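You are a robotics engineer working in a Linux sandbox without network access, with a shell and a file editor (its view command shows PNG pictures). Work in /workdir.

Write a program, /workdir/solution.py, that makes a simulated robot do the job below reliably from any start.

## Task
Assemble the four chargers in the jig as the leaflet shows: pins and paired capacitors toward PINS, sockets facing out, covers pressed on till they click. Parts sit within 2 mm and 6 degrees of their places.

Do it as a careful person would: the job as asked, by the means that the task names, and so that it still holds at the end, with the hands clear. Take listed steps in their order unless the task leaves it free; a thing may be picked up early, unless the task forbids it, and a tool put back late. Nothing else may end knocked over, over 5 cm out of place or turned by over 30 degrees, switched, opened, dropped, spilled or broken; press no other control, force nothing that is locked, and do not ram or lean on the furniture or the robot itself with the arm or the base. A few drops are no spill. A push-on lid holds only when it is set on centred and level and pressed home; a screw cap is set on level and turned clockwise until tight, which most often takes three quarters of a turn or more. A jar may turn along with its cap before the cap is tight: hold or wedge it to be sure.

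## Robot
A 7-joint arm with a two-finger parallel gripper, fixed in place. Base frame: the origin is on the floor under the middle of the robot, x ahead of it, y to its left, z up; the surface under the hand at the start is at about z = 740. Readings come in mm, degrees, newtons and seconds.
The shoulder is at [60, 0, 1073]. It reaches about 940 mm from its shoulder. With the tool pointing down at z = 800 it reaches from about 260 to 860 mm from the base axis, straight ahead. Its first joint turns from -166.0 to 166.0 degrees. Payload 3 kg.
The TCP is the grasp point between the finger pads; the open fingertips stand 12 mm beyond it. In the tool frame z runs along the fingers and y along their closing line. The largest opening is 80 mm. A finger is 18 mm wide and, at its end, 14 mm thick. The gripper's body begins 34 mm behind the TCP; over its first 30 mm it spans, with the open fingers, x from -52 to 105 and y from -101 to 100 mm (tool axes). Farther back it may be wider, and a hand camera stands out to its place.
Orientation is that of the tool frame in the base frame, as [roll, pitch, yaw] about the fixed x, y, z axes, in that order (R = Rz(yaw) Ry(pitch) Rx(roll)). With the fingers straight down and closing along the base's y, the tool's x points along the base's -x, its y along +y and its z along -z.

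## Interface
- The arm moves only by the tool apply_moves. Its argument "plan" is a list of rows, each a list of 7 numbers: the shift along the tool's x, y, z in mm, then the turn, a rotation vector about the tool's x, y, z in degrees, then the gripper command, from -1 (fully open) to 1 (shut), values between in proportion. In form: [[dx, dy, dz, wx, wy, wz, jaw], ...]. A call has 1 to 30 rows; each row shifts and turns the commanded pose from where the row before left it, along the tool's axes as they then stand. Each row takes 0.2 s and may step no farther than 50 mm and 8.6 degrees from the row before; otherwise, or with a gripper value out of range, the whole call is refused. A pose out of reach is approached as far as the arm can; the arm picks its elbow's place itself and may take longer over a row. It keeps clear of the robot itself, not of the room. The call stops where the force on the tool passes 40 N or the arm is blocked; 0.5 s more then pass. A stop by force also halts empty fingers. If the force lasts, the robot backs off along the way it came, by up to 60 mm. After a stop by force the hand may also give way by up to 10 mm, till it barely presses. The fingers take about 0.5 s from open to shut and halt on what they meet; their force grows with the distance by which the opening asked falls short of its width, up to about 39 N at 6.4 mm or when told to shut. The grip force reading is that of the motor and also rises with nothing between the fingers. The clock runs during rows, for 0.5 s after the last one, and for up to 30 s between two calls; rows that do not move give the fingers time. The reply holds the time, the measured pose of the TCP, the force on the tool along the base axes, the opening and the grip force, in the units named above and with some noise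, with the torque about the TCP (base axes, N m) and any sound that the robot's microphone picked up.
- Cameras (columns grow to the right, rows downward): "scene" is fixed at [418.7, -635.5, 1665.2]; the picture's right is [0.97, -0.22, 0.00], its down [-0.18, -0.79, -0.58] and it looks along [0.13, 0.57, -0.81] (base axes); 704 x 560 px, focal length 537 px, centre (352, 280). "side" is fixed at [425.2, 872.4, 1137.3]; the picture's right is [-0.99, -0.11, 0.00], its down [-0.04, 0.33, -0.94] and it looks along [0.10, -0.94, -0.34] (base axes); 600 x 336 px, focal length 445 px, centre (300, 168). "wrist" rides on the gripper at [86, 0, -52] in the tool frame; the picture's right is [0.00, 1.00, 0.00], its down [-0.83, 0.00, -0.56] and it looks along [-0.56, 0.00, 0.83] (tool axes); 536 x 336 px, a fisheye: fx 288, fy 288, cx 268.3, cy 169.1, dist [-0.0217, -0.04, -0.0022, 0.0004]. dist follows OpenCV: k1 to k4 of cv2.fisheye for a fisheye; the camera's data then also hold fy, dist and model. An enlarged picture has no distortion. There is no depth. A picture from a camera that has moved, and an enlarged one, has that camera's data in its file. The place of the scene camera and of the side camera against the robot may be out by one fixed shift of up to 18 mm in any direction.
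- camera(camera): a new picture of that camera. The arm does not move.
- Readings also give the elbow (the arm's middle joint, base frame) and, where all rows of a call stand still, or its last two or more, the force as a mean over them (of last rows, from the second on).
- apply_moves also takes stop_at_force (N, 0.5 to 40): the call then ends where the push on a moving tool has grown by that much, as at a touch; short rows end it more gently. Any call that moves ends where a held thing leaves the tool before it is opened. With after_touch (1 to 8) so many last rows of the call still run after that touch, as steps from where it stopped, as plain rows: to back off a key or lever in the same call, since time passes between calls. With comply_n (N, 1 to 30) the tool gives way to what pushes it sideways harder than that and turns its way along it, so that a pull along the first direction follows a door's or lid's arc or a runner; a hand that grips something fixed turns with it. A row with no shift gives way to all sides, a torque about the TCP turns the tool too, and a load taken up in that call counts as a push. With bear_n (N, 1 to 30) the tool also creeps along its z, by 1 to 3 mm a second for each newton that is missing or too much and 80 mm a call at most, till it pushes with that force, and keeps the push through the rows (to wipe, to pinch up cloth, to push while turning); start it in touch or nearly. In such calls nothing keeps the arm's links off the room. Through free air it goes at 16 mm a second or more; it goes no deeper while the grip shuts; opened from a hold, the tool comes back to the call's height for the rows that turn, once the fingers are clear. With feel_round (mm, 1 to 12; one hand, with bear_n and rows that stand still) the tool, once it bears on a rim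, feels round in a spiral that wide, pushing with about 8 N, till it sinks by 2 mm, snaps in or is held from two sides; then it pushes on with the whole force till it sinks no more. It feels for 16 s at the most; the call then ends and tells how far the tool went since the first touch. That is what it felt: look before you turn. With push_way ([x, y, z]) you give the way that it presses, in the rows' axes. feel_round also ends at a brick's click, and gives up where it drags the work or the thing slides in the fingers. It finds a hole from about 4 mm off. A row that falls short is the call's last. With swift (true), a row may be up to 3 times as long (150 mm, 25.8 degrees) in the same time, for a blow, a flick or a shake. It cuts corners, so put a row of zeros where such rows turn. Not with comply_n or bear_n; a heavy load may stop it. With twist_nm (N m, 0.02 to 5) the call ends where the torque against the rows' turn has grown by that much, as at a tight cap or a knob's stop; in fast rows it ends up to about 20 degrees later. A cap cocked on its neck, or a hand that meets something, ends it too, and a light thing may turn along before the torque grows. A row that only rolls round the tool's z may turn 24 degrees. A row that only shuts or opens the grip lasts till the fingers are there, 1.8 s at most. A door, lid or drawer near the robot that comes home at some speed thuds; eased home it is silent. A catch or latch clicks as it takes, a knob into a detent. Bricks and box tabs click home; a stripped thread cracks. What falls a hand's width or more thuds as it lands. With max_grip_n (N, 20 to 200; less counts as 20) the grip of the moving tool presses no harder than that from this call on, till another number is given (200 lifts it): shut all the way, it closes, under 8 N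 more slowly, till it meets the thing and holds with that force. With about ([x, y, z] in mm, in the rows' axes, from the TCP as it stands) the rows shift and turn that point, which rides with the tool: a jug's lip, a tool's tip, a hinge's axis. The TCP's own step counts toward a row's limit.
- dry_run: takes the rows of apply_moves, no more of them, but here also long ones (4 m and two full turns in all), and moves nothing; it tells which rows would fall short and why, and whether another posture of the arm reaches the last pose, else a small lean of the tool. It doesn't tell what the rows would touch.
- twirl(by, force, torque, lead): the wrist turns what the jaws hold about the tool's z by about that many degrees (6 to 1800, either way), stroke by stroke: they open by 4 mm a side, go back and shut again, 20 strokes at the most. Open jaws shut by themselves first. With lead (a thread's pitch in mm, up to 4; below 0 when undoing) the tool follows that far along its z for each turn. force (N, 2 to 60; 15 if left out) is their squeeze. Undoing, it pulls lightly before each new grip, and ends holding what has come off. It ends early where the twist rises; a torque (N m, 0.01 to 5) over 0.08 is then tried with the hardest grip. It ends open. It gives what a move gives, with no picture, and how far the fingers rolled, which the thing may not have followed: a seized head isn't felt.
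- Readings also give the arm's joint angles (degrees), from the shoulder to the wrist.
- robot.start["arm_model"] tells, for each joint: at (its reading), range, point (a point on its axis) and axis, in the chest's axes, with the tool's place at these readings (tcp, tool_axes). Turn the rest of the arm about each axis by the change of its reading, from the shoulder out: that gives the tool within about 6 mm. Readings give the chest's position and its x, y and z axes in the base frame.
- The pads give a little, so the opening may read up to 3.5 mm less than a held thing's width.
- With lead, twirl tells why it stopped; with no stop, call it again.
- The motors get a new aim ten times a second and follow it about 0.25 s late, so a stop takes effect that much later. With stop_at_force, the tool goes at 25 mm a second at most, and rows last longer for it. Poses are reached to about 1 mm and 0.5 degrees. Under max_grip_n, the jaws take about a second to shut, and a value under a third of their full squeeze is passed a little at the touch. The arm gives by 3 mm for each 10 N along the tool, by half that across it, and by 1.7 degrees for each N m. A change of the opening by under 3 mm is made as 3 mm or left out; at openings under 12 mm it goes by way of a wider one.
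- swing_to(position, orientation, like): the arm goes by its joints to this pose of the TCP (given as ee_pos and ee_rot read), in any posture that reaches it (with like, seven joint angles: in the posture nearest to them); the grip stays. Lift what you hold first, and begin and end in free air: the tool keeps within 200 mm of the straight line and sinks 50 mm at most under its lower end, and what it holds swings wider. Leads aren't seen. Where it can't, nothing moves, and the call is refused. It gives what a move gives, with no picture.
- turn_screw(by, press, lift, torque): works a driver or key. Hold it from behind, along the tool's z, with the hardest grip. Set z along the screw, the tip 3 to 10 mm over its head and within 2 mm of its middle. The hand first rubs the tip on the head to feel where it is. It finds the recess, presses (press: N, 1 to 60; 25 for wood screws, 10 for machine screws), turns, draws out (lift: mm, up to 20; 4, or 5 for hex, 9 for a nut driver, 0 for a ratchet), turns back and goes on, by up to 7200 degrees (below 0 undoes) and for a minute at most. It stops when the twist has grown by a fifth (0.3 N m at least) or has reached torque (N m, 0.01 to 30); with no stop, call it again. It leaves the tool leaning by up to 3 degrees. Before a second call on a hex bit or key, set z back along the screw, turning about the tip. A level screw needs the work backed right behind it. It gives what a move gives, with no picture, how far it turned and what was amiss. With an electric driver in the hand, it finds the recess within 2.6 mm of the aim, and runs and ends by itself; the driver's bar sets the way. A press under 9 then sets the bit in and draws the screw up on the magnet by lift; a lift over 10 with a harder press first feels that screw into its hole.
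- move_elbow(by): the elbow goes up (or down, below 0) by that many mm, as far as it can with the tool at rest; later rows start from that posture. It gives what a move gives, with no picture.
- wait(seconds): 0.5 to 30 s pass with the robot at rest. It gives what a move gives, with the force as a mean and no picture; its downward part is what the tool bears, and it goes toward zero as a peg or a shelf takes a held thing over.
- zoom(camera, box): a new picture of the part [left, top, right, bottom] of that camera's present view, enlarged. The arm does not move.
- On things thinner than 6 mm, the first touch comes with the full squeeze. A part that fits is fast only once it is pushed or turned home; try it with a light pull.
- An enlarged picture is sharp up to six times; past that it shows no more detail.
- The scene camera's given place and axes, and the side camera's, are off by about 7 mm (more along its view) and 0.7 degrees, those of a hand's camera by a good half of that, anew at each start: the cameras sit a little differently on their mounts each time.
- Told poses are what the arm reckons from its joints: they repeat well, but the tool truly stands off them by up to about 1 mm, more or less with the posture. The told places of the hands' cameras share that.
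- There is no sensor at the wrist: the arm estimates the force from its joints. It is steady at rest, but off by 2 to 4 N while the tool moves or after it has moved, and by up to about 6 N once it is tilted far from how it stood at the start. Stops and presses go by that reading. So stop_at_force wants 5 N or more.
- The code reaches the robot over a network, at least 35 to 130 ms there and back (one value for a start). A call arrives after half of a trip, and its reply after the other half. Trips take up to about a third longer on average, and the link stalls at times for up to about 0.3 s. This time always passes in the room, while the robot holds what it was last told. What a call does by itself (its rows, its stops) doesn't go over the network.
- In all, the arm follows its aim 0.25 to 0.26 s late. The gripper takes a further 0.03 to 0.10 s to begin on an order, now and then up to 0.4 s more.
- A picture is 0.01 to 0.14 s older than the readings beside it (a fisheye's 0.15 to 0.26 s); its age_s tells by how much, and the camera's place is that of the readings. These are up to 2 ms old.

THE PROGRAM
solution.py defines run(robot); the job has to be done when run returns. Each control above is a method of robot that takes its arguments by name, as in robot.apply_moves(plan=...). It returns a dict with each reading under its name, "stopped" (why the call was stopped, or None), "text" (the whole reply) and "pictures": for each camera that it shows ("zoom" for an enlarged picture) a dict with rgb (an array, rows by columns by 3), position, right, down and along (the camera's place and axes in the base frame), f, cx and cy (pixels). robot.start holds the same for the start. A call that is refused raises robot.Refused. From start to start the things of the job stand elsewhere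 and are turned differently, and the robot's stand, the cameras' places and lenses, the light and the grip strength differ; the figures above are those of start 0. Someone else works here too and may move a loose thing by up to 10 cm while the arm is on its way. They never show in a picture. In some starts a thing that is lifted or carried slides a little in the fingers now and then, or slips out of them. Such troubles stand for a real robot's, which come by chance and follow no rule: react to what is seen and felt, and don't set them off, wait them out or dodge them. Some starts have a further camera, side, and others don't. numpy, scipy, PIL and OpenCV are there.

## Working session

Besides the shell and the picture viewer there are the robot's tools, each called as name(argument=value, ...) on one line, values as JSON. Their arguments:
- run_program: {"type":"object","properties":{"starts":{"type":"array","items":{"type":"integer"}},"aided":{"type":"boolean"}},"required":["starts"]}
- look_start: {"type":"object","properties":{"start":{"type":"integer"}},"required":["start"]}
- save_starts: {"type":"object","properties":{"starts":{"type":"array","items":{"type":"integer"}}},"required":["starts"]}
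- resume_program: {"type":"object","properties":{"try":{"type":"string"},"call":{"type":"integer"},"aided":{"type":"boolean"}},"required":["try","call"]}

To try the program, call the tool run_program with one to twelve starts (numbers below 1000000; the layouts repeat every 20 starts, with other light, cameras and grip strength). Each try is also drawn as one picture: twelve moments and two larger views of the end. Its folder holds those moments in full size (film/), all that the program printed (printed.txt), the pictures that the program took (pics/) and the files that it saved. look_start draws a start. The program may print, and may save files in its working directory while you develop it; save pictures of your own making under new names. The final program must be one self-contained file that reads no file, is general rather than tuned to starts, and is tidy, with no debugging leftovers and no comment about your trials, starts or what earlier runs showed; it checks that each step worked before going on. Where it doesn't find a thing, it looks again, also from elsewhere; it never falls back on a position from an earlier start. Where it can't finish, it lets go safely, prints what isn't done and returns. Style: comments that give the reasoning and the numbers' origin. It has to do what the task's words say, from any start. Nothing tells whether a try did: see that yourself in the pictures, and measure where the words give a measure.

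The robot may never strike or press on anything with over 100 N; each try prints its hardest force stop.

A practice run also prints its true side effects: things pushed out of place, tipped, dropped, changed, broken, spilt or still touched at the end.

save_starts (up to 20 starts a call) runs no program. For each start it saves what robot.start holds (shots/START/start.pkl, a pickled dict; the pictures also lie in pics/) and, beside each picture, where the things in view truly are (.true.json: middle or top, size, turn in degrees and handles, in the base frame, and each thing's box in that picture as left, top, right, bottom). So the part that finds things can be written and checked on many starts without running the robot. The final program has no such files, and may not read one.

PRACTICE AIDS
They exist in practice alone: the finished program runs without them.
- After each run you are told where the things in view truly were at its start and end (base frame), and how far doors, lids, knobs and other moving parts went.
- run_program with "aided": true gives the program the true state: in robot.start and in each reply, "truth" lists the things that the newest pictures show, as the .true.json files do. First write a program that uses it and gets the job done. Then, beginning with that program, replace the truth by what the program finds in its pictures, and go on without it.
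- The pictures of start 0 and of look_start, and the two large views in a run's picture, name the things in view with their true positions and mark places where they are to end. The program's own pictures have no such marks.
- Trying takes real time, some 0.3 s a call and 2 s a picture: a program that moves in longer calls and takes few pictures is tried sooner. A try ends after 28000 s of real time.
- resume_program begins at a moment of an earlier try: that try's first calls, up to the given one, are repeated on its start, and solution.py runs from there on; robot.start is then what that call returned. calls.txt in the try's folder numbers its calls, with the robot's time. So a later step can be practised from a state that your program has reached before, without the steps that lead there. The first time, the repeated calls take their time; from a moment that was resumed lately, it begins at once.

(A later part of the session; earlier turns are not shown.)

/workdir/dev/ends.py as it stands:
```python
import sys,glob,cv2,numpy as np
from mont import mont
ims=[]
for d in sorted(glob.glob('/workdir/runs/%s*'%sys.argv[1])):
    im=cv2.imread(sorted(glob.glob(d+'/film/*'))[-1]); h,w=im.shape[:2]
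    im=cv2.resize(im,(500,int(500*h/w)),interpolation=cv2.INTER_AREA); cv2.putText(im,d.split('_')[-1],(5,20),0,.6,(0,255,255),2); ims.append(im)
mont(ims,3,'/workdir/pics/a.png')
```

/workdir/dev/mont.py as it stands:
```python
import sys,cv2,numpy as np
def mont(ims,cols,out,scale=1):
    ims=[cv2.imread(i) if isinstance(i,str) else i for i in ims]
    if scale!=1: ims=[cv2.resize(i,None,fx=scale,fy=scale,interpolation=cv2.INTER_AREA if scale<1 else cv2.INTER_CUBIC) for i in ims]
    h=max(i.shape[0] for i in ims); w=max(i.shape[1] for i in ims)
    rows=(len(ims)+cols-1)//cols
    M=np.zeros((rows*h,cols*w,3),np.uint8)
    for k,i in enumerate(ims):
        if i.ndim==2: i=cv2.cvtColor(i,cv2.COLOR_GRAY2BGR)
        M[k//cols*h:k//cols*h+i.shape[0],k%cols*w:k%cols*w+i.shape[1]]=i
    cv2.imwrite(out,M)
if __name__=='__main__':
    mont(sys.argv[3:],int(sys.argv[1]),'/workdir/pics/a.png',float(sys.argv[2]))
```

run_program(starts=[300,301,302,303,304,305,306,307,308,309,310,311])

```text
start 300: the program ran to its end; ended at 1207 s after 605 calls; force stops 1, the hardest at 40 N; side effects: none; picture: runs/040_start300/film.png
truly, at the start (base frame, mm): white lower shell middle [453.0, 61.0, 747.0], turned -104.0 degrees; charger board middle [600.0, 221.0, 749.0], turned 16.0 degrees; flat pin block middle [676.0, 128.0, 749.0], turned 95.0 degrees; white socket block middle [840.0, 176.0, 749.0], turned -115.0 degrees; white lower shell middle [468.0, 188.0, 747.0], turned -60.0 degrees; charger board middle [469.0, -426.0, 749.0], turned -85.0 degrees; flat pin block middle [828.0, -107.0, 749.0], turned 112.0 degrees; white socket block middle [837.0, 57.0, 749.0], turned 64.0 degrees; black lower shell middle [725.0, 338.0, 747.0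], turned -51.0 degrees; charger board middle [534.0, 313.0, 749.0], turned 79.0 degrees; round pin block middle [755.0, 22.0, 749.0], turned -56.0 degrees; black socket block middle [807.0, -158.0, 749.0], turned 168.0 degrees; black lower shell middle [749.0, 193.0, 747.0], turned 4.0 degrees; charger board middle [751.0, -445.0, 749.0], turned -157.0 degrees; round pin block middle [737.0, -232.0, 749.0], turned -176.0 degrees; black socket block middle [400.0, -214.0, 749.0], turned -131.0 degrees
truly, at the end (base frame, mm): white lower shell middle [600.0, -34.0, 757.0], turned -90.0 degrees; charger board middle [601.0, -105.0, 761.0], turned -90.0 degrees; flat pin block middle [654.0, 38.0, 762.0], turned -89.0 degrees; white socket block middle [555.0, -34.0, 762.0], turned 90.0 degrees; white lower shell middle [600.0, 38.0, 757.0], turned 90.0 degrees; charger board middle [601.0, 37.0, 761.0], turned -90.0 degrees; flat pin block middle [654.0, -34.0, 762.0], turned -90.0 degrees; white socket block middle [555.0, 37.0, 762.0], turned 90.0 degrees; black lower shell middle [600.0, -106.0, 757.0], turned -90.0 degrees; charger board middle [600.0, -34.0, 761.0], turned -90.0 degrees; round pin block middle [664.0, -178.0, 762.0], turned -90.0 degrees; black socket block middle [555.0, -178.0, 762.0], turned 90.0 degrees; black lower shell middle [600.0, -178.0, 757.0], turned -90.0 degrees; charger board middle [601.0, -178.0, 761.0], turned -90.0 degrees; round pin block middle [665.0, -106.0, 762.0], turned -91.0 degrees; black socket block middle [555.0, -105.0, 762.0], turned 90.0 degrees
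Setback: the white shell is not where it was.
Setback: the arm was stopped: stopped in row 2: the held thing left the tool; the commanded pose is now the measured one.
Nest 1: assembled.
Nest 2: assembled.
Nest 3: assembled.
Nest 4: assembled.

start 301: the program ran to its end; ended at 845 s after 535 calls; force stops 0; side effects: none; picture: runs/040_start301/film.png
truly, at the start (base frame, mm): white lower shell middle [425.0, 17.0, 747.0], turned -54.0 degrees; charger board middle [475.0, 288.0, 749.0], turned -55.0 degrees; flat pin block middle [785.0, -44.0, 749.0], turned 86.0 degrees; white socket block middle [728.0, -67.0, 749.0], turned 15.0 degrees; white lower shell middle [653.0, 370.0, 747.0], turned 134.0 degrees; charger board middle [608.0, -462.0, 749.0], turned -86.0 degrees; flat pin block middle [479.0, -357.0, 749.0], turned -19.0 degrees; white socket block middle [710.0, -303.0, 749.0], turned 59.0 degrees; black lower shell middle [557.0, 170.0, 747.0], turned -175.0 degrees; charger board middle [691.0, 276.0, 749.0], turned -92.0 degrees; round pin block middle [828.0, 151.0, 749.0], turned 53.0 degrees; black socket block middle [770.0, 260.0, 749.0], turned -110.0 degrees; black lower shell middle [692.0, 153.0, 747.0], turned -94.0 degrees; charger board middle [466.0, -431.0, 749.0], turned 102.0 degrees; round pin block middle [743.0, -176.0, 749.0], turned -30.0 degrees; black socket block middle [733.0, 58.0, 749.0], turned -8.0 degrees
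truly, at the end (base frame, mm): white lower shell middle [600.0, -84.0, 757.0], turned -90.0 degrees; charger board middle [600.0, -229.0, 761.0], turned -90.0 degrees; flat pin block middle [654.0, -11.0, 762.0], turned -90.0 degrees; white socket block middle [555.0, -85.0, 762.0], turned 90.0 degrees; white lower shell middle [600.0, -12.0, 757.0], turned 90.0 degrees; charger board middle [601.0, -85.0, 761.0], turned -90.0 degrees; flat pin block middle [654.0, -84.0, 762.0], turned -90.0 degrees; white socket block middle [555.0, -11.0, 762.0], turned 90.0 degrees; black lower shell middle [600.0, -228.0, 757.0], turned 90.0 degrees; charger board middle [600.0, -11.0, 761.0], turned -90.0 degrees; round pin block middle [665.0, -229.0, 762.0], turned -90.0 degrees; black socket block middle [555.0, -228.0, 762.0], turned 90.0 degrees; black lower shell middle [600.0, -156.0, 757.0], turned -90.0 degrees; charger board middle [600.0, -156.0, 761.0], turned -90.0 degrees; round pin block middle [665.0, -156.0, 762.0], turned -90.0 degrees; black socket block middle [555.0, -156.0, 762.0], turned 90.0 degrees
Nest 1: assembled.
Nest 2: assembled.
Nest 3: assembled.
Nest 4: assembled.

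start 302: the program ran to its end; ended at 1025 s after 562 calls; force stops 0; side effects: none; picture: runs/040_start302/film.png
truly, at the start (base frame, mm): white lower shell middle [621.0, 83.0, 747.0], turned -89.0 degrees; charger board middle [666.0, 250.0, 749.0], turned 95.0 degrees; flat pin block middle [832.0, 37.0, 749.0], turned 97.0 degrees; white socket block middle [758.0, -91.0, 749.0], turned -60.0 degrees; white lower shell middle [486.0, 194.0, 747.0], turned -176.0 degrees; charger board middle [388.0, -462.0, 749.0], turned 74.0 degrees; flat pin block middle [740.0, -200.0, 749.0], turned 31.0 degrees; white socket block middle [478.0, -82.0, 749.0], turned -58.0 degrees; black lower shell middle [676.0, 348.0, 747.0], turned 129.0 degrees; charger board middle [673.0, 159.0, 749.0], turned 102.0 degrees; round pin block middle [483.0, -157.0, 749.0], turned -32.0 degrees; black socket block middle [505.0, -254.0, 749.0], turned -131.0 degrees; black lower shell middle [760.0, 110.0, 747.0], turned 179.0 degrees; charger board middle [750.0, -487.0, 749.0], turned -103.0 degrees; round pin block middle [817.0, -160.0, 749.0], turned 26.0 degrees; black socket block middle [772.0, -8.0, 749.0], turned -35.0 degrees
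truly, at the end (base frame, mm): white lower shell middle [600.0, -83.0, 757.0], turned -90.0 degrees; charger board middle [601.0, -11.0, 761.0], turned -90.0 degrees; flat pin block middle [654.0, -83.0, 762.0], turned -90.0 degrees; white socket block middle [555.0, -11.0, 762.0], turned 90.0 degrees; white lower shell middle [600.0, -11.0, 757.0], turned 90.0 degrees; charger board middle [600.0, -155.0, 761.0], turned -90.0 degrees; flat pin block middle [654.0, -11.0, 762.0], turned -90.0 degrees; white socket block middle [555.0, -83.0, 762.0], turned 90.0 degrees; black lower shell middle [600.0, -155.0, 757.0], turned 90.0 degrees; charger board middle [601.0, -83.0, 761.0], turned -90.0 degrees; round pin block middle [664.0, -155.0, 762.0], turned -90.0 degrees; black socket block middle [555.0, -228.0, 762.0], turned 90.0 degrees; black lower shell middle [601.0, -228.0, 757.0], turned 90.0 degrees; charger board middle [601.0, -228.0, 761.0], turned -90.0 degrees; round pin block middle [665.0, -228.0, 762.0], turned -90.0 degrees; black socket block middle [554.0, -155.0, 762.0], turned 90.0 degrees
Setback: the board is not where it was.
Nest 1: assembled.
Nest 2: assembled.
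Nest 3: assembled.
Nest 4: assembled.

start 303: the program ran to its end; ended at 855 s after 548 calls; force stops 0; side effects: none; picture: runs/040_start303/film.png
truly, at the start (base frame, mm): white lower shell middle [451.0, 182.0, 747.0], turned 95.0 degrees; charger board middle [477.0, 455.0, 749.0], turned -62.0 degrees; flat pin block middle [845.0, -252.0, 749.0], turned 53.0 degrees; white socket block middle [806.0, 174.0, 749.0], turned -66.0 degrees; white lower shell middle [416.0, 313.0, 747.0], turned 91.0 degrees; charger board middle [595.0, -326.0, 749.0], turned 87.0 degrees; flat pin block middle [815.0, -84.0, 749.0], turned -139.0 degrees; white socket block middle [484.0, 97.0, 749.0], turned 175.0 degrees; black lower shell middle [613.0, 300.0, 747.0], turned -20.0 degrees; charger board middle [696.0, 490.0, 749.0], turned 109.0 degrees; round pin block middle [770.0, 92.0, 749.0], turned -89.0 degrees; black socket block middle [754.0, 191.0, 749.0], turned -172.0 degrees; black lower shell middle [744.0, 279.0, 747.0], turned 79.0 degrees; charger board middle [589.0, -259.0, 749.0], turned 73.0 degrees; round pin block middle [787.0, 15.0, 749.0], turned 39.0 degrees; black socket block middle [718.0, 14.0, 749.0], turned -65.0 degrees
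truly, at the end (base frame, mm): white lower shell middle [600.0, 67.0, 757.0], turned 90.0 degrees; charger board middle [600.0, 67.0, 761.0], turned -90.0 degrees; flat pin block middle [654.0, 66.0, 762.0], turned -90.0 degrees; white socket block middle [554.0, 139.0, 762.0], turned 90.0 degrees; white lower shell middle [600.0, 139.0, 757.0], turned -90.0 degrees; charger board middle [600.0, 139.0, 761.0], turned -90.0 degrees; flat pin block middle [653.0, 139.0, 762.0], turned -90.0 degrees; white socket block middle [555.0, 67.0, 762.0], turned 90.0 degrees; black lower shell middle [600.0, -78.0, 757.0], turned -90.0 degrees; charger board middle [600.0, -78.0, 761.0], turned -90.0 degrees; round pin block middle [664.0, -5.0, 762.0], turned -90.0 degrees; black socket block middle [555.0, -78.0, 762.0], turned 90.0 degrees; black lower shell middle [600.0, -6.0, 757.0], turned 90.0 degrees; charger board middle [600.0, -5.0, 761.0], turned -90.0 degrees; round pin block middle [664.0, -78.0, 762.0], turned -90.0 degrees; black socket block middle [555.0, -6.0, 762.0], turned 90.0 degrees
Nest 1: assembled.
Nest 2: assembled.
Nest 3: assembled.
Nest 4: assembled.

start 304: the program ran to its end; ended at 1007 s after 555 calls; force stops 0; side effects: none; picture: runs/040_start304/film.png
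truly, at the start (base frame, mm): white lower shell middle [402.0, 39.0, 747.0], turned 172.0 degrees; charger board middle [550.0, 171.0, 749.0], turned -93.0 degrees; flat pin block middle [801.0, -293.0, 749.0], turned 90.0 degrees; white socket block middle [416.0, -117.0, 749.0], turned 42.0 degrees; white lower shell middle [559.0, 336.0, 747.0], turned -59.0 degrees; charger board middle [637.0, -552.0, 749.0], turned 78.0 degrees; flat pin block middle [748.0, -304.0, 749.0], turned 95.0 degrees; white socket block middle [740.0, -150.0, 749.0], turned 66.0 degrees; black lower shell middle [603.0, 46.0, 747.0], turned -99.0 degrees; charger board middle [719.0, 191.0, 749.0], turned -87.0 degrees; round pin block middle [769.0, 72.0, 749.0], turned -92.0 degrees; black socket block middle [850.0, 135.0, 749.0], turned -69.0 degrees; black lower shell middle [799.0, -48.0, 747.0], turned 29.0 degrees; charger board middle [745.0, -544.0, 749.0], turned 0.0 degrees; round pin block middle [747.0, -224.0, 749.0], turned 68.0 degrees; black socket block middle [703.0, -68.0, 749.0], turned -51.0 degrees
truly, at the end (base frame, mm): white lower shell middle [600.0, -134.0, 757.0], turned 90.0 degrees; charger board middle [601.0, -134.0, 761.0], turned -90.0 degrees; flat pin block middle [654.0, -134.0, 762.0], turned -90.0 degrees; white socket block middle [555.0, -135.0, 762.0], turned 90.0 degrees; white lower shell middle [600.0, -62.0, 757.0], turned 90.0 degrees; charger board middle [600.0, -207.0, 761.0], turned -90.0 degrees; flat pin block middle [654.0, -61.0, 762.0], turned -90.0 degrees; white socket block middle [555.0, -61.0, 762.0], turned 90.0 degrees; black lower shell middle [600.0, -207.0, 757.0], turned -90.0 degrees; charger board middle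 [601.0, -61.0, 761.0], turned -90.0 degrees; round pin block middle [664.0, -207.0, 762.0], turned -91.0 degrees; black socket block middle [555.0, -279.0, 762.0], turned 90.0 degrees; black lower shell middle [600.0, -278.0, 757.0], turned 90.0 degrees; charger board middle [601.0, -279.0, 761.0], turned -90.0 degrees; round pin block middle [665.0, -278.0, 762.0], turned -90.0 degrees; black socket block middle [555.0, -206.0, 762.0], turned 90.0 degrees
Nest 1: assembled.
Nest 2: assembled.
Nest 3: assembled.
Nest 4: assembled.

start 305: the program ran to its end; ended at 879 s after 547 calls; force stops 1, the hardest at 40 N; side effects: none; picture: runs/040_start305/film.png
truly, at the start (base frame, mm): white lower shell middle [450.0, 338.0, 747.0], turned -106.0 degrees; charger board middle [593.0, 232.0, 749.0], turned -60.0 degrees; flat pin block middle [491.0, 69.0, 749.0], turned -137.0 degrees; white socket block middle [784.0, -254.0, 749.0], turned -139.0 degrees; white lower shell middle [698.0, 394.0, 747.0], turned 88.0 degrees; charger board middle [454.0, -376.0, 749.0], turned -54.0 degrees; flat pin block middle [757.0, 25.0, 749.0], turned 130.0 degrees; white socket block middle [700.0, -48.0, 749.0], turned 108.0 degrees; black lower shell middle [774.0, 108.0, 747.0], turned -108.0 degrees; charger board middle [484.0, 251.0, 749.0], turned 92.0 degrees; round pin block middle [865.0, 265.0, 749.0], turned -172.0 degrees; black socket block middle [496.0, -138.0, 749.0], turned 138.0 degrees; black lower shell middle [721.0, 267.0, 747.0], turned -71.0 degrees; charger board middle [658.0, -392.0, 749.0], turned -93.0 degrees; round pin block middle [809.0, -57.0, 749.0], turned -3.0 degrees; black socket block middle [697.0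, -241.0, 749.0], turned 74.0 degrees
truly, at the end (base frame, mm): white lower shell middle [600.0, 16.0, 757.0], turned -90.0 degrees; charger board middle [601.0, 16.0, 761.0], turned -90.0 degrees; flat pin block middle [654.0, 16.0, 762.0], turned -90.0 degrees; white socket block middle [555.0, 16.0, 762.0], turned 89.0 degrees; white lower shell middle [600.0, 89.0, 757.0], turned -90.0 degrees; charger board middle [601.0, -129.0, 761.0], turned -90.0 degrees; flat pin block middle [654.0, 89.0, 762.0], turned -90.0 degrees; white socket block middle [555.0, 89.0, 762.0], turned 90.0 degrees; black lower shell middle [600.0, -56.0, 757.0], turned -90.0 degrees; charger board middle [601.0, -56.0, 761.0], turned -90.0 degrees; round pin block middle [665.0, -129.0, 762.0], turned -90.0 degrees; black socket block middle [555.0, -128.0, 762.0], turned 90.0 degrees; black lower shell middle [601.0, -128.0, 757.0], turned -90.0 degrees; charger board middle [601.0, 89.0, 761.0], turned -90.0 degrees; round pin block middle [665.0, -56.0, 762.0], turned -90.0 degrees; black socket block middle [555.0, -56.0, 762.0], turned 90.0 degrees
Nest 1: assembled.
Nest 2: assembled.
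Nest 3: assembled.
Nest 4: assembled.

start 306: the program ran to its end; ended at 925 s after 552 calls; force stops 0; side effects: none; picture: runs/040_start306/film.png
truly, at the start (base frame, mm): white lower shell middle [509.0, 148.0, 747.0], turned 141.0 degrees; charger board middle [592.0, 350.0, 749.0], turned 4.0 degrees; flat pin block middle [635.0, 124.0, 749.0], turned -114.0 degrees; white socket block middle [824.0, 42.0, 749.0], turned -87.0 degrees; white lower shell middle [440.0, 260.0, 747.0], turned -78.0 degrees; charger board middle [701.0, -440.0, 749.0], turned 38.0 degrees; flat pin block middle [827.0, -145.0, 749.0], turned 91.0 degrees; white socket block middle [736.0, 33.0, 749.0], turned 64.0 degrees; black lower shell middle [740.0, 131.0, 747.0], turned -122.0 degrees; charger board middle [720.0, 264.0, 749.0], turned 164.0 degrees; round pin block middle [741.0, 394.0, 749.0], turned 44.0 degrees; black socket block middle [502.0, 65.0, 749.0], turned -8.0 degrees; black lower shell middle [577.0, 249.0, 747.0], turned -95.0 degrees; charger board middle [823.0, -255.0, 749.0], turned 16.0 degrees; round pin block middle [768.0, -139.0, 749.0], turned -19.0 degrees; black socket block middle [480.0, -116.0, 749.0], turned -13.0 degrees
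truly, at the end (base frame, mm): white lower shell middle [600.0, -34.0, 757.0], turned 90.0 degrees; charger board middle [599.0, 37.0, 761.0], turned -90.0 degrees; flat pin block middle [653.0, 37.0, 762.0], turned -90.0 degrees; white socket block middle [554.0, 38.0, 762.0], turned 90.0 degrees; white lower shell middle [600.0, 38.0, 757.0], turned 90.0 degrees; charger board middle [600.0, -35.0, 761.0], turned -90.0 degrees; flat pin block middle [654.0, -34.0, 762.0], turned -90.0 degrees; white socket block middle [555.0, -35.0, 762.0], turned 90.0 degrees; black lower shell middle [600.0, -106.0, 757.0], turned -90.0 degrees; charger board middle [600.0, -105.0, 761.0], turned -90.0 degrees; round pin block middle [665.0, -179.0, 762.0], turned -90.0 degrees; black socket block middle [555.0, -178.0, 762.0], turned 90.0 degrees; black lower shell middle [600.0, -178.0, 757.0], turned -90.0 degrees; charger board middle [600.0, -179.0, 761.0], turned -90.0 degrees; round pin block middle [664.0, -106.0, 762.0], turned -90.0 degrees; black socket block middle [555.0, -105.0, 762.0], turned 90.0 degrees
Nest 1: assembled.
Nest 2: assembled.
Nest 3: assembled.
Nest 4: assembled.

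start 307: the program ran to its end; ended at 956 s after 561 calls; force stops 0; side effects: none; picture: runs/040_start307/film.png
truly, at the start (base frame, mm): white lower shell middle [277.0, 433.0, 747.0], turned 176.0 degrees; charger board middle [145.0, 493.0, 749.0], turned 90.0 degrees; flat pin block middle [544.0, 650.0, 749.0], turned -53.0 degrees; white socket block middle [365.0, 551.0, 749.0], turned 55.0 degrees; white lower shell middle [308.0, 669.0, 747.0], turned -27.0 degrees; charger board middle [712.0, 91.0, 749.0], turned 118.0 degrees; flat pin block middle [530.0, 554.0, 749.0], turned 128.0 degrees; white socket block middle [366.0, 384.0, 749.0], turned -179.0 degrees; black lower shell middle [636.0, 530.0, 747.0], turned 41.0 degrees; charger board middle [455.0, 681.0, 749.0], turned 154.0 degrees; round pin block middle [579.0, 600.0, 749.0], turned -46.0 degrees; black socket block middle [539.0, 718.0, 749.0], turned -59.0 degrees; black lower shell middle [142.0, 718.0, 747.0], turned 156.0 degrees; charger board middle [857.0, 209.0, 749.0], turned -49.0 degrees; round pin block middle [691.0, 430.0, 749.0], turned -4.0 degrees; black socket block middle [798.0, 264.0, 749.0], turned -21.0 degrees
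truly, at the end (base frame, mm): white lower shell middle [484.0, 436.0, 757.0], turned 135.0 degrees; charger board middle [535.0, 385.0, 761.0], turned -45.0 degrees; flat pin block middle [522.0, 474.0, 762.0], turned -46.0 degrees; white socket block middle [401.0, 455.0, 762.0], turned 135.0 degrees; white lower shell middle [433.0, 487.0, 757.0], turned 135.0 degrees; charger board middle [433.0, 486.0, 761.0], turned -45.0 degrees; flat pin block middle [471.0, 524.0, 762.0], turned -45.0 degrees; white socket block middle [451.0, 404.0, 762.0], turned 135.0 degrees; black lower shell middle [585.0, 334.0, 757.0], turned -45.0 degrees; charger board middle [483.0, 437.0, 761.0], turned -45.0 degrees; round pin block middle [580.0, 430.0, 762.0], turned -45.0 degrees; black socket block middle [553.0, 302.0, 762.0], turned 135.0 degrees; black lower shell middle [535.0, 385.0, 757.0], turned 135.0 degrees; charger board middle [585.0, 335.0, 761.0], turned -45.0 degrees; round pin block middle [631.0, 379.0, 762.0], turned -45.0 degrees; black socket block middle [503.0, 353.0, 762.0], turned 135.0 degrees
Setback: the white shell is not where it was.
Nest 1: assembled.
Nest 2: assembled.
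Nest 3: assembled.
Nest 4: assembled.

start 308: the program ran to its end; ended at 942 s after 553 calls; force stops 1, the hardest at 40 N; side effects: none; picture: runs/040_start308/film.png
truly, at the start (base frame, mm): white lower shell middle [481.0, 34.0, 747.0], turned 155.0 degrees; charger board middle [586.0, 328.0, 749.0], turned -50.0 degrees; flat pin block middle [818.0, -146.0, 749.0], turned -82.0 degrees; white socket block middle [717.0, -99.0, 749.0], turned 69.0 degrees; white lower shell middle [614.0, 147.0, 747.0], turned 30.0 degrees; charger board middle [454.0, -480.0, 749.0], turned -93.0 degrees; flat pin block middle [800.0, -25.0, 749.0], turned -30.0 degrees; white socket block middle [797.0, -225.0, 749.0], turned 59.0 degrees; black lower shell middle [726.0, 76.0, 747.0], turned -4.0 degrees; charger board middle [727.0, 208.0, 749.0], turned -13.0 degrees; round pin block middle [870.0, 168.0, 749.0], turned 56.0 degrees; black socket block middle [822.0, 70.0, 749.0], turned -105.0 degrees; black lower shell middle [722.0, 365.0, 747.0], turned -95.0 degrees; charger board middle [673.0, -505.0, 749.0], turned 101.0 degrees; round pin block middle [739.0, -168.0, 749.0], turned 88.0 degrees; black socket block middle [824.0, -327.0, 749.0], turned 22.0 degrees
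truly, at the end (base frame, mm): white lower shell middle [600.0, -84.0, 757.0], turned 90.0 degrees; charger board middle [601.0, -84.0, 761.0], turned -90.0 degrees; flat pin block middle [654.0, -84.0, 762.0], turned -90.0 degrees; white socket block middle [555.0, -12.0, 762.0], turned 90.0 degrees; white lower shell middle [600.0, -12.0, 757.0], turned -90.0 degrees; charger board middle [600.0, -13.0, 761.0], turned -90.0 degrees; flat pin block middle [654.0, -12.0, 762.0], turned -90.0 degrees; white socket block middle [555.0, -84.0, 762.0], turned 90.0 degrees; black lower shell middle [600.0, -229.0, 757.0], turned -90.0 degrees; charger board middle [601.0, -156.0, 761.0], turned -90.0 degrees; round pin block middle [665.0, -229.0, 762.0], turned -90.0 degrees; black socket block middle [555.0, -156.0, 762.0], turned 90.0 degrees; black lower shell middle [600.0, -156.0, 757.0], turned -90.0 degrees; charger board middle [600.0, -228.0, 761.0], turned -90.0 degrees; round pin block middle [664.0, -156.0, 762.0], turned -90.0 degrees; black socket block middle [555.0, -229.0, 762.0], turned 90.0 degrees
Nest 1: assembled.
Nest 2: assembled.
Nest 3: assembled.
Nest 4: assembled.

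start 309: the program ran to its end; ended at 951 s after 548 calls; force stops 0; side effects: none; picture: runs/040_start309/film.png
truly, at the start (base frame, mm): white lower shell middle [498.0, 140.0, 747.0], turned -91.0 degrees; charger board middle [463.0, 324.0, 749.0], turned 142.0 degrees; flat pin block middle [483.0, 6.0, 749.0], turned -17.0 degrees; white socket block middle [503.0, -243.0, 749.0], turned -77.0 degrees; white lower shell middle [549.0, 235.0, 747.0], turned -95.0 degrees; charger board middle [440.0, -423.0, 749.0], turned 67.0 degrees; flat pin block middle [620.0, -282.0, 749.0], turned 99.0 degrees; white socket block middle [736.0, -167.0, 749.0], turned 172.0 degrees; black lower shell middle [619.0, 148.0, 747.0], turned -90.0 degrees; charger board middle [642.0, 365.0, 749.0], turned 146.0 degrees; round pin block middle [475.0, -85.0, 749.0], turned -53.0 degrees; black socket block middle [886.0, 172.0, 749.0], turned -10.0 degrees; black lower shell middle [765.0, 169.0, 747.0], turned 101.0 degrees; charger board middle [724.0, -445.0, 749.0], turned 133.0 degrees; round pin block middle [786.0, -31.0, 749.0], turned -41.0 degrees; black socket block middle [822.0, 58.0, 749.0], turned 57.0 degrees
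truly, at the end (base frame, mm): white lower shell middle [600.0, -34.0, 757.0], turned -90.0 degrees; charger board middle [600.0, -106.0, 761.0], turned -90.0 degrees; flat pin block middle [653.0, -34.0, 762.0], turned -90.0 degrees; white socket block middle [554.0, -35.0, 762.0], turned 90.0 degrees; white lower shell middle [600.0, 38.0, 757.0], turned 90.0 degrees; charger board middle [600.0, 37.0, 761.0], turned -90.0 degrees; flat pin block middle [654.0, 38.0, 762.0], turned -90.0 degrees; white socket block middle [555.0, 38.0, 762.0], turned 90.0 degrees; black lower shell middle [600.0, -178.0, 757.0], turned -90.0 degrees; charger board middle [600.0, -35.0, 761.0], turned -90.0 degrees; round pin block middle [664.0, -178.0, 762.0], turned -90.0 degrees; black socket block middle [555.0, -178.0, 762.0], turned 90.0 degrees; black lower shell middle [600.0, -106.0, 757.0], turned -90.0 degrees; charger board middle [600.0, -178.0, 761.0], turned -90.0 degrees; round pin block middle [665.0, -106.0, 762.0], turned -90.0 degrees; black socket block middle [555.0, -106.0, 762.0], turned 90.0 degrees
Setback: the black shell is not where it was.
Nest 1: assembled.
Nest 2: assembled.
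Nest 3: assembled.
Nest 4: assembled.

start 310: the program ran to its end; ended at 832 s after 537 calls; force stops 0; side effects: none; picture: runs/040_start310/film.png
truly, at the start (base frame, mm): white lower shell middle [391.0, 137.0, 747.0], turned 136.0 degrees; charger board middle [709.0, 347.0, 749.0], turned -94.0 degrees; flat pin block middle [781.0, 7.0, 749.0], turned -68.0 degrees; white socket block middle [818.0, -128.0, 749.0], turned 58.0 degrees; white lower shell middle [586.0, 289.0, 747.0], turned 30.0 degrees; charger board middle [444.0, -315.0, 749.0], turned 146.0 degrees; flat pin block middle [491.0, -14.0, 749.0], turned -164.0 degrees; white socket block middle [696.0, 58.0, 749.0], turned -107.0 degrees; black lower shell middle [752.0, 179.0, 747.0], turned 90.0 degrees; charger board middle [668.0, 421.0, 749.0], turned 73.0 degrees; round pin block middle [764.0, 90.0, 749.0], turned 162.0 degrees; black socket block middle [886.0, 248.0, 749.0], turned 83.0 degrees; black lower shell middle [769.0, 261.0, 747.0], turned -79.0 degrees; charger board middle [749.0, -398.0, 749.0], turned -116.0 degrees; round pin block middle [457.0, -88.0, 749.0], turned 13.0 degrees; black socket block middle [721.0, -2.0, 749.0], turned 176.0 degrees
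truly, at the end (base frame, mm): white lower shell middle [600.0, 17.0, 757.0], turned 90.0 degrees; charger board middle [601.0, 89.0, 761.0], turned -90.0 degrees; flat pin block middle [654.0, 89.0, 762.0], turned -90.0 degrees; white socket block middle [555.0, 17.0, 762.0], turned 90.0 degrees; white lower shell middle [600.0, 89.0, 757.0], turned 90.0 degrees; charger board middle [600.0, -128.0, 761.0], turned -90.0 degrees; flat pin block middle [654.0, 17.0, 762.0], turned -90.0 degrees; white socket block middle [555.0, 89.0, 762.0], turned 90.0 degrees; black lower shell middle [601.0, -56.0, 757.0], turned 90.0 degrees; charger board middle [601.0, 17.0, 761.0], turned -90.0 degrees; round pin block middle [665.0, -56.0, 762.0], turned -90.0 degrees; black socket block middle [554.0, -128.0, 762.0], turned 90.0 degrees; black lower shell middle [600.0, -128.0, 757.0], turned -90.0 degrees; charger board middle [601.0, -56.0, 761.0], turned -90.0 degrees; round pin block middle [664.0, -127.0, 762.0], turned -90.0 degrees; black socket block middle [555.0, -56.0, 762.0], turned 90.0 degrees
Nest 1: assembled.
Nest 2: assembled.
Nest 3: assembled.
Nest 4: assembled.

start 311: the program ran to its end; ended at 1072 s after 597 calls; force stops 0; side effects: none; picture: runs/040_start311/film.png
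truly, at the start (base frame, mm): white lower shell middle [596.0, -336.0, 747.0], turned -121.0 degrees; charger board middle [701.0, -117.0, 749.0], turned 9.0 degrees; flat pin block middle [585.0, -517.0, 749.0], turned -87.0 degrees; white socket block middle [517.0, -216.0, 749.0], turned 148.0 degrees; white lower shell middle [607.0, -78.0, 747.0], turned -36.0 degrees; charger board middle [51.0, -617.0, 749.0], turned -132.0 degrees; flat pin block middle [344.0, -376.0, 749.0], turned 136.0 degrees; white socket block middle [394.0, -632.0, 749.0], turned 71.0 degrees; black lower shell middle [708.0, -450.0, 747.0], turned -48.0 degrees; charger board middle [783.0, -251.0, 749.0], turned -40.0 degrees; round pin block middle [491.0, -656.0, 749.0], turned 128.0 degrees; black socket block middle [308.0, -413.0, 749.0], turned -22.0 degrees; black lower shell middle [695.0, -310.0, 747.0], turned -125.0 degrees; charger board middle [234.0, -754.0, 749.0], turned 0.0 degrees; round pin block middle [562.0, -606.0, 749.0], turned -103.0 degrees; black socket block middle [384.0, -264.0, 749.0], turned -158.0 degrees
truly, at the end (base frame, mm): white lower shell middle [435.0, -413.0, 757.0], turned -135.0 degrees; charger board middle [435.0, -412.0, 761.0], turned -135.0 degrees; flat pin block middle [525.0, -400.0, 762.0], turned -134.0 degrees; white socket block middle [403.0, -381.0, 762.0], turned 45.0 degrees; white lower shell middle [487.0, -362.0, 757.0], turned -135.0 degrees; charger board middle [487.0, -362.0, 761.0], turned -135.0 degrees; flat pin block middle [473.0, -451.0, 762.0], turned -135.0 degrees; white socket block middle [455.0, -330.0, 762.0], turned 45.0 degrees; black lower shell middle [334.0, -515.0, 757.0], turned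 -135.0 degrees; charger board middle [333.0, -516.0, 761.0], turned -135.0 degrees; round pin block middle [379.0, -561.0, 762.0], turned -135.0 degrees; black socket block middle [301.0, -483.0, 762.0], turned 45.0 degrees; black lower shell middle [385.0, -465.0, 757.0], turned -135.0 degrees; charger board middle [385.0, -465.0, 761.0], turned -135.0 degrees; round pin block middle [430.0, -510.0, 762.0], turned -135.0 degrees; black socket block middle [352.0, -433.0, 762.0], turned 45.0 degrees
Setback: the black shell is not where it was.
Nest 1: assembled.
Nest 2: assembled.
Nest 3: assembled.
Nest 4: assembled.
```

```bash
cd /workdir/dev; mkdir -p v040; cp p[1-9]_*.py v040/; cp ../solution.py v040/solution.py; python3 ends.py 040; ls; wc -l ../solution.py; ls ../runs | tail -15
```

```text
__pycache__
build.sh
cache
dims.py
e1.py
e10.py
e11.py
e12.py
e13.py
e14.py
e15.py
e16.py
e17.py
e18.py
e2.py
e3.py
e4.py
e5.py
e6.py
e7.py
e8.py
e9.py
ed.py
ends.py
env.py
hv.py
hv2.py
lib.py
m0.npy
meas.py
mkres.py
mont.py
mount0.npy
o1.txt
o2.txt
old
p1_geom.py
p2_models.py
p3_fit.py
p4_arm.py
p5_calib.py
p6_survey.py
p7_plan.py
p8_hunt.py
p9_job.py
ref29.pkl
rep.sh
t1.py
t10.py
t11.py
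t12.py
t13.py
t14.log
t14.py
t15.py
t16.py
t17.py
t18.py
t19.py
t2.py
t20.py
t21.py
t22.py
t23.py
t24.py
t25.py
t26.py
t27.py
t28.py
t29.py
t3.py
t30.py
t4.py
t5.py
t6.py
t7.py
t8.py
t9.py
t_jig.py
t_parts.py
t_parts2.py
t_stats.py
tc.py
th.py
tp.py
tp_after.txt
tp_before.txt
tpr.py
tv.py
unused.py
v025
v026
v029
v030
v037
v039
v040
x1.py
x2.py
x3.py
x4.py
x5.py
x6.py
xh.py
xs.py
zdbg.py
zdrop.py
zflip.py
zres.py
2113 ../solution.py
039_start255
039_start259
039_start279
040_start300
040_start301
040_start302
040_start303
040_start304
040_start305
040_start306
040_start307
040_start308
040_start309
040_start310
040_start311
```

```bash
cd /workdir/runs; for s in 300 305 308; do echo == $s; ls 040_start$s; cat 040_start$s/printed.txt | head -20; sed -n 1,40p 040_start$s/calls.txt; done
```

```text
== 300
calls.txt
film
film.png
pics
printed.txt
solution.py
Setback: the white shell is not where it was.
Setback: the arm was stopped: stopped in row 2: the held thing left the tool; the commanded pose is now the measured one.
Nest 1: assembled.
Nest 2: assembled.
Nest 3: assembled.
Nest 4: assembled.
1 3.0 s apply_moves
2 3.1 s zoom
3 7.0 s apply_moves
4 7.2 s zoom
5 12.7 s apply_moves
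6 12.8 s zoom
7 17.1 s apply_moves
8 17.2 s zoom
9 25.1 s apply_moves
10 25.2 s zoom
11 28.8 s apply_moves
12 28.9 s zoom
13 32.8 s apply_moves
14 32.9 s zoom
15 36.5 s apply_moves
16 36.7 s zoom
17 40.7 s apply_moves
18 40.8 s zoom
19 46.3 s apply_moves
20 47.7 s apply_moves
21 51.9 s apply_moves
22 53.7 s apply_moves
23 58.2 s apply_moves
24 58.3 s zoom
25 58.5 s zoom
26 60.7 s apply_moves
27 60.8 s zoom
28 60.9 s zoom
29 63.2 s apply_moves
30 63.3 s zoom
31 63.5 s zoom
32 65.8 s apply_moves
33 65.9 s zoom
34 66.0 s zoom
35 68.2 s apply_moves
36 68.3 s zoom
37 68.5 s zoom
38 70.9 s apply_moves
39 71.0 s zoom
40 71.1 s zoom
== 305
calls.txt
film
film.png
pics
printed.txt
solution.py
Nest 1: assembled.
Nest 2: assembled.
Nest 3: assembled.
Nest 4: assembled.
1 2.4 s apply_moves
2 2.5 s zoom
3 6.8 s apply_moves
4 6.9 s zoom
5 15.3 s apply_moves
6 15.4 s zoom
7 19.0 s apply_moves
8 19.0 s zoom
9 22.8 s apply_moves
10 22.9 s zoom
11 26.3 s apply_moves
12 26.4 s zoom
13 30.4 s apply_moves
14 30.5 s zoom
15 34.9 s apply_moves
16 36.3 s apply_moves
17 40.7 s apply_moves
18 42.4 s apply_moves
19 46.7 s apply_moves
20 46.7 s zoom
21 46.8 s zoom
22 49.0 s apply_moves
23 49.1 s zoom
24 49.1 s zoom
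25 51.4 s apply_moves
26 51.4 s zoom
27 51.5 s zoom
28 53.7 s apply_moves
29 53.8 s zoom
30 53.8 s zoom
31 56.0 s apply_moves
32 56.1 s zoom
33 56.2 s zoom
34 58.6 s apply_moves
35 58.6 s zoom
36 58.7 s zoom
37 61.1 s apply_moves
38 61.2 s zoom
39 61.3 s zoom
40 63.6 s apply_moves
== 308
calls.txt
film
film.png
pics
printed.txt
solution.py
Nest 1: assembled.
Nest 2: assembled.
Nest 3: assembled.
Nest 4: assembled.
1 3.0 s apply_moves
2 3.0 s zoom
3 7.2 s apply_moves
4 7.3 s zoom
5 12.8 s apply_moves
6 12.8 s zoom
7 16.8 s apply_moves
8 16.8 s zoom
9 24.8 s apply_moves
10 24.9 s zoom
11 28.4 s apply_moves
12 28.5 s zoom
13 32.3 s apply_moves
14 32.4 s zoom
15 35.7 s apply_moves
16 35.8 s zoom
17 39.8 s apply_moves
18 39.8 s zoom
19 44.5 s apply_moves
20 45.9 s apply_moves
21 50.3 s apply_moves
22 52.0 s apply_moves
23 56.4 s apply_moves
24 56.4 s zoom
25 56.5 s zoom
26 58.7 s apply_moves
27 58.7 s zoom
28 58.8 s zoom
29 61.0 s apply_moves
30 61.0 s zoom
31 61.1 s zoom
32 63.3 s apply_moves
33 63.4 s zoom
34 63.4 s zoom
35 65.6 s apply_moves
36 65.7 s zoom
37 65.7 s zoom
38 68.1 s apply_moves
39 68.2 s zoom
40 68.2 s zoom
```

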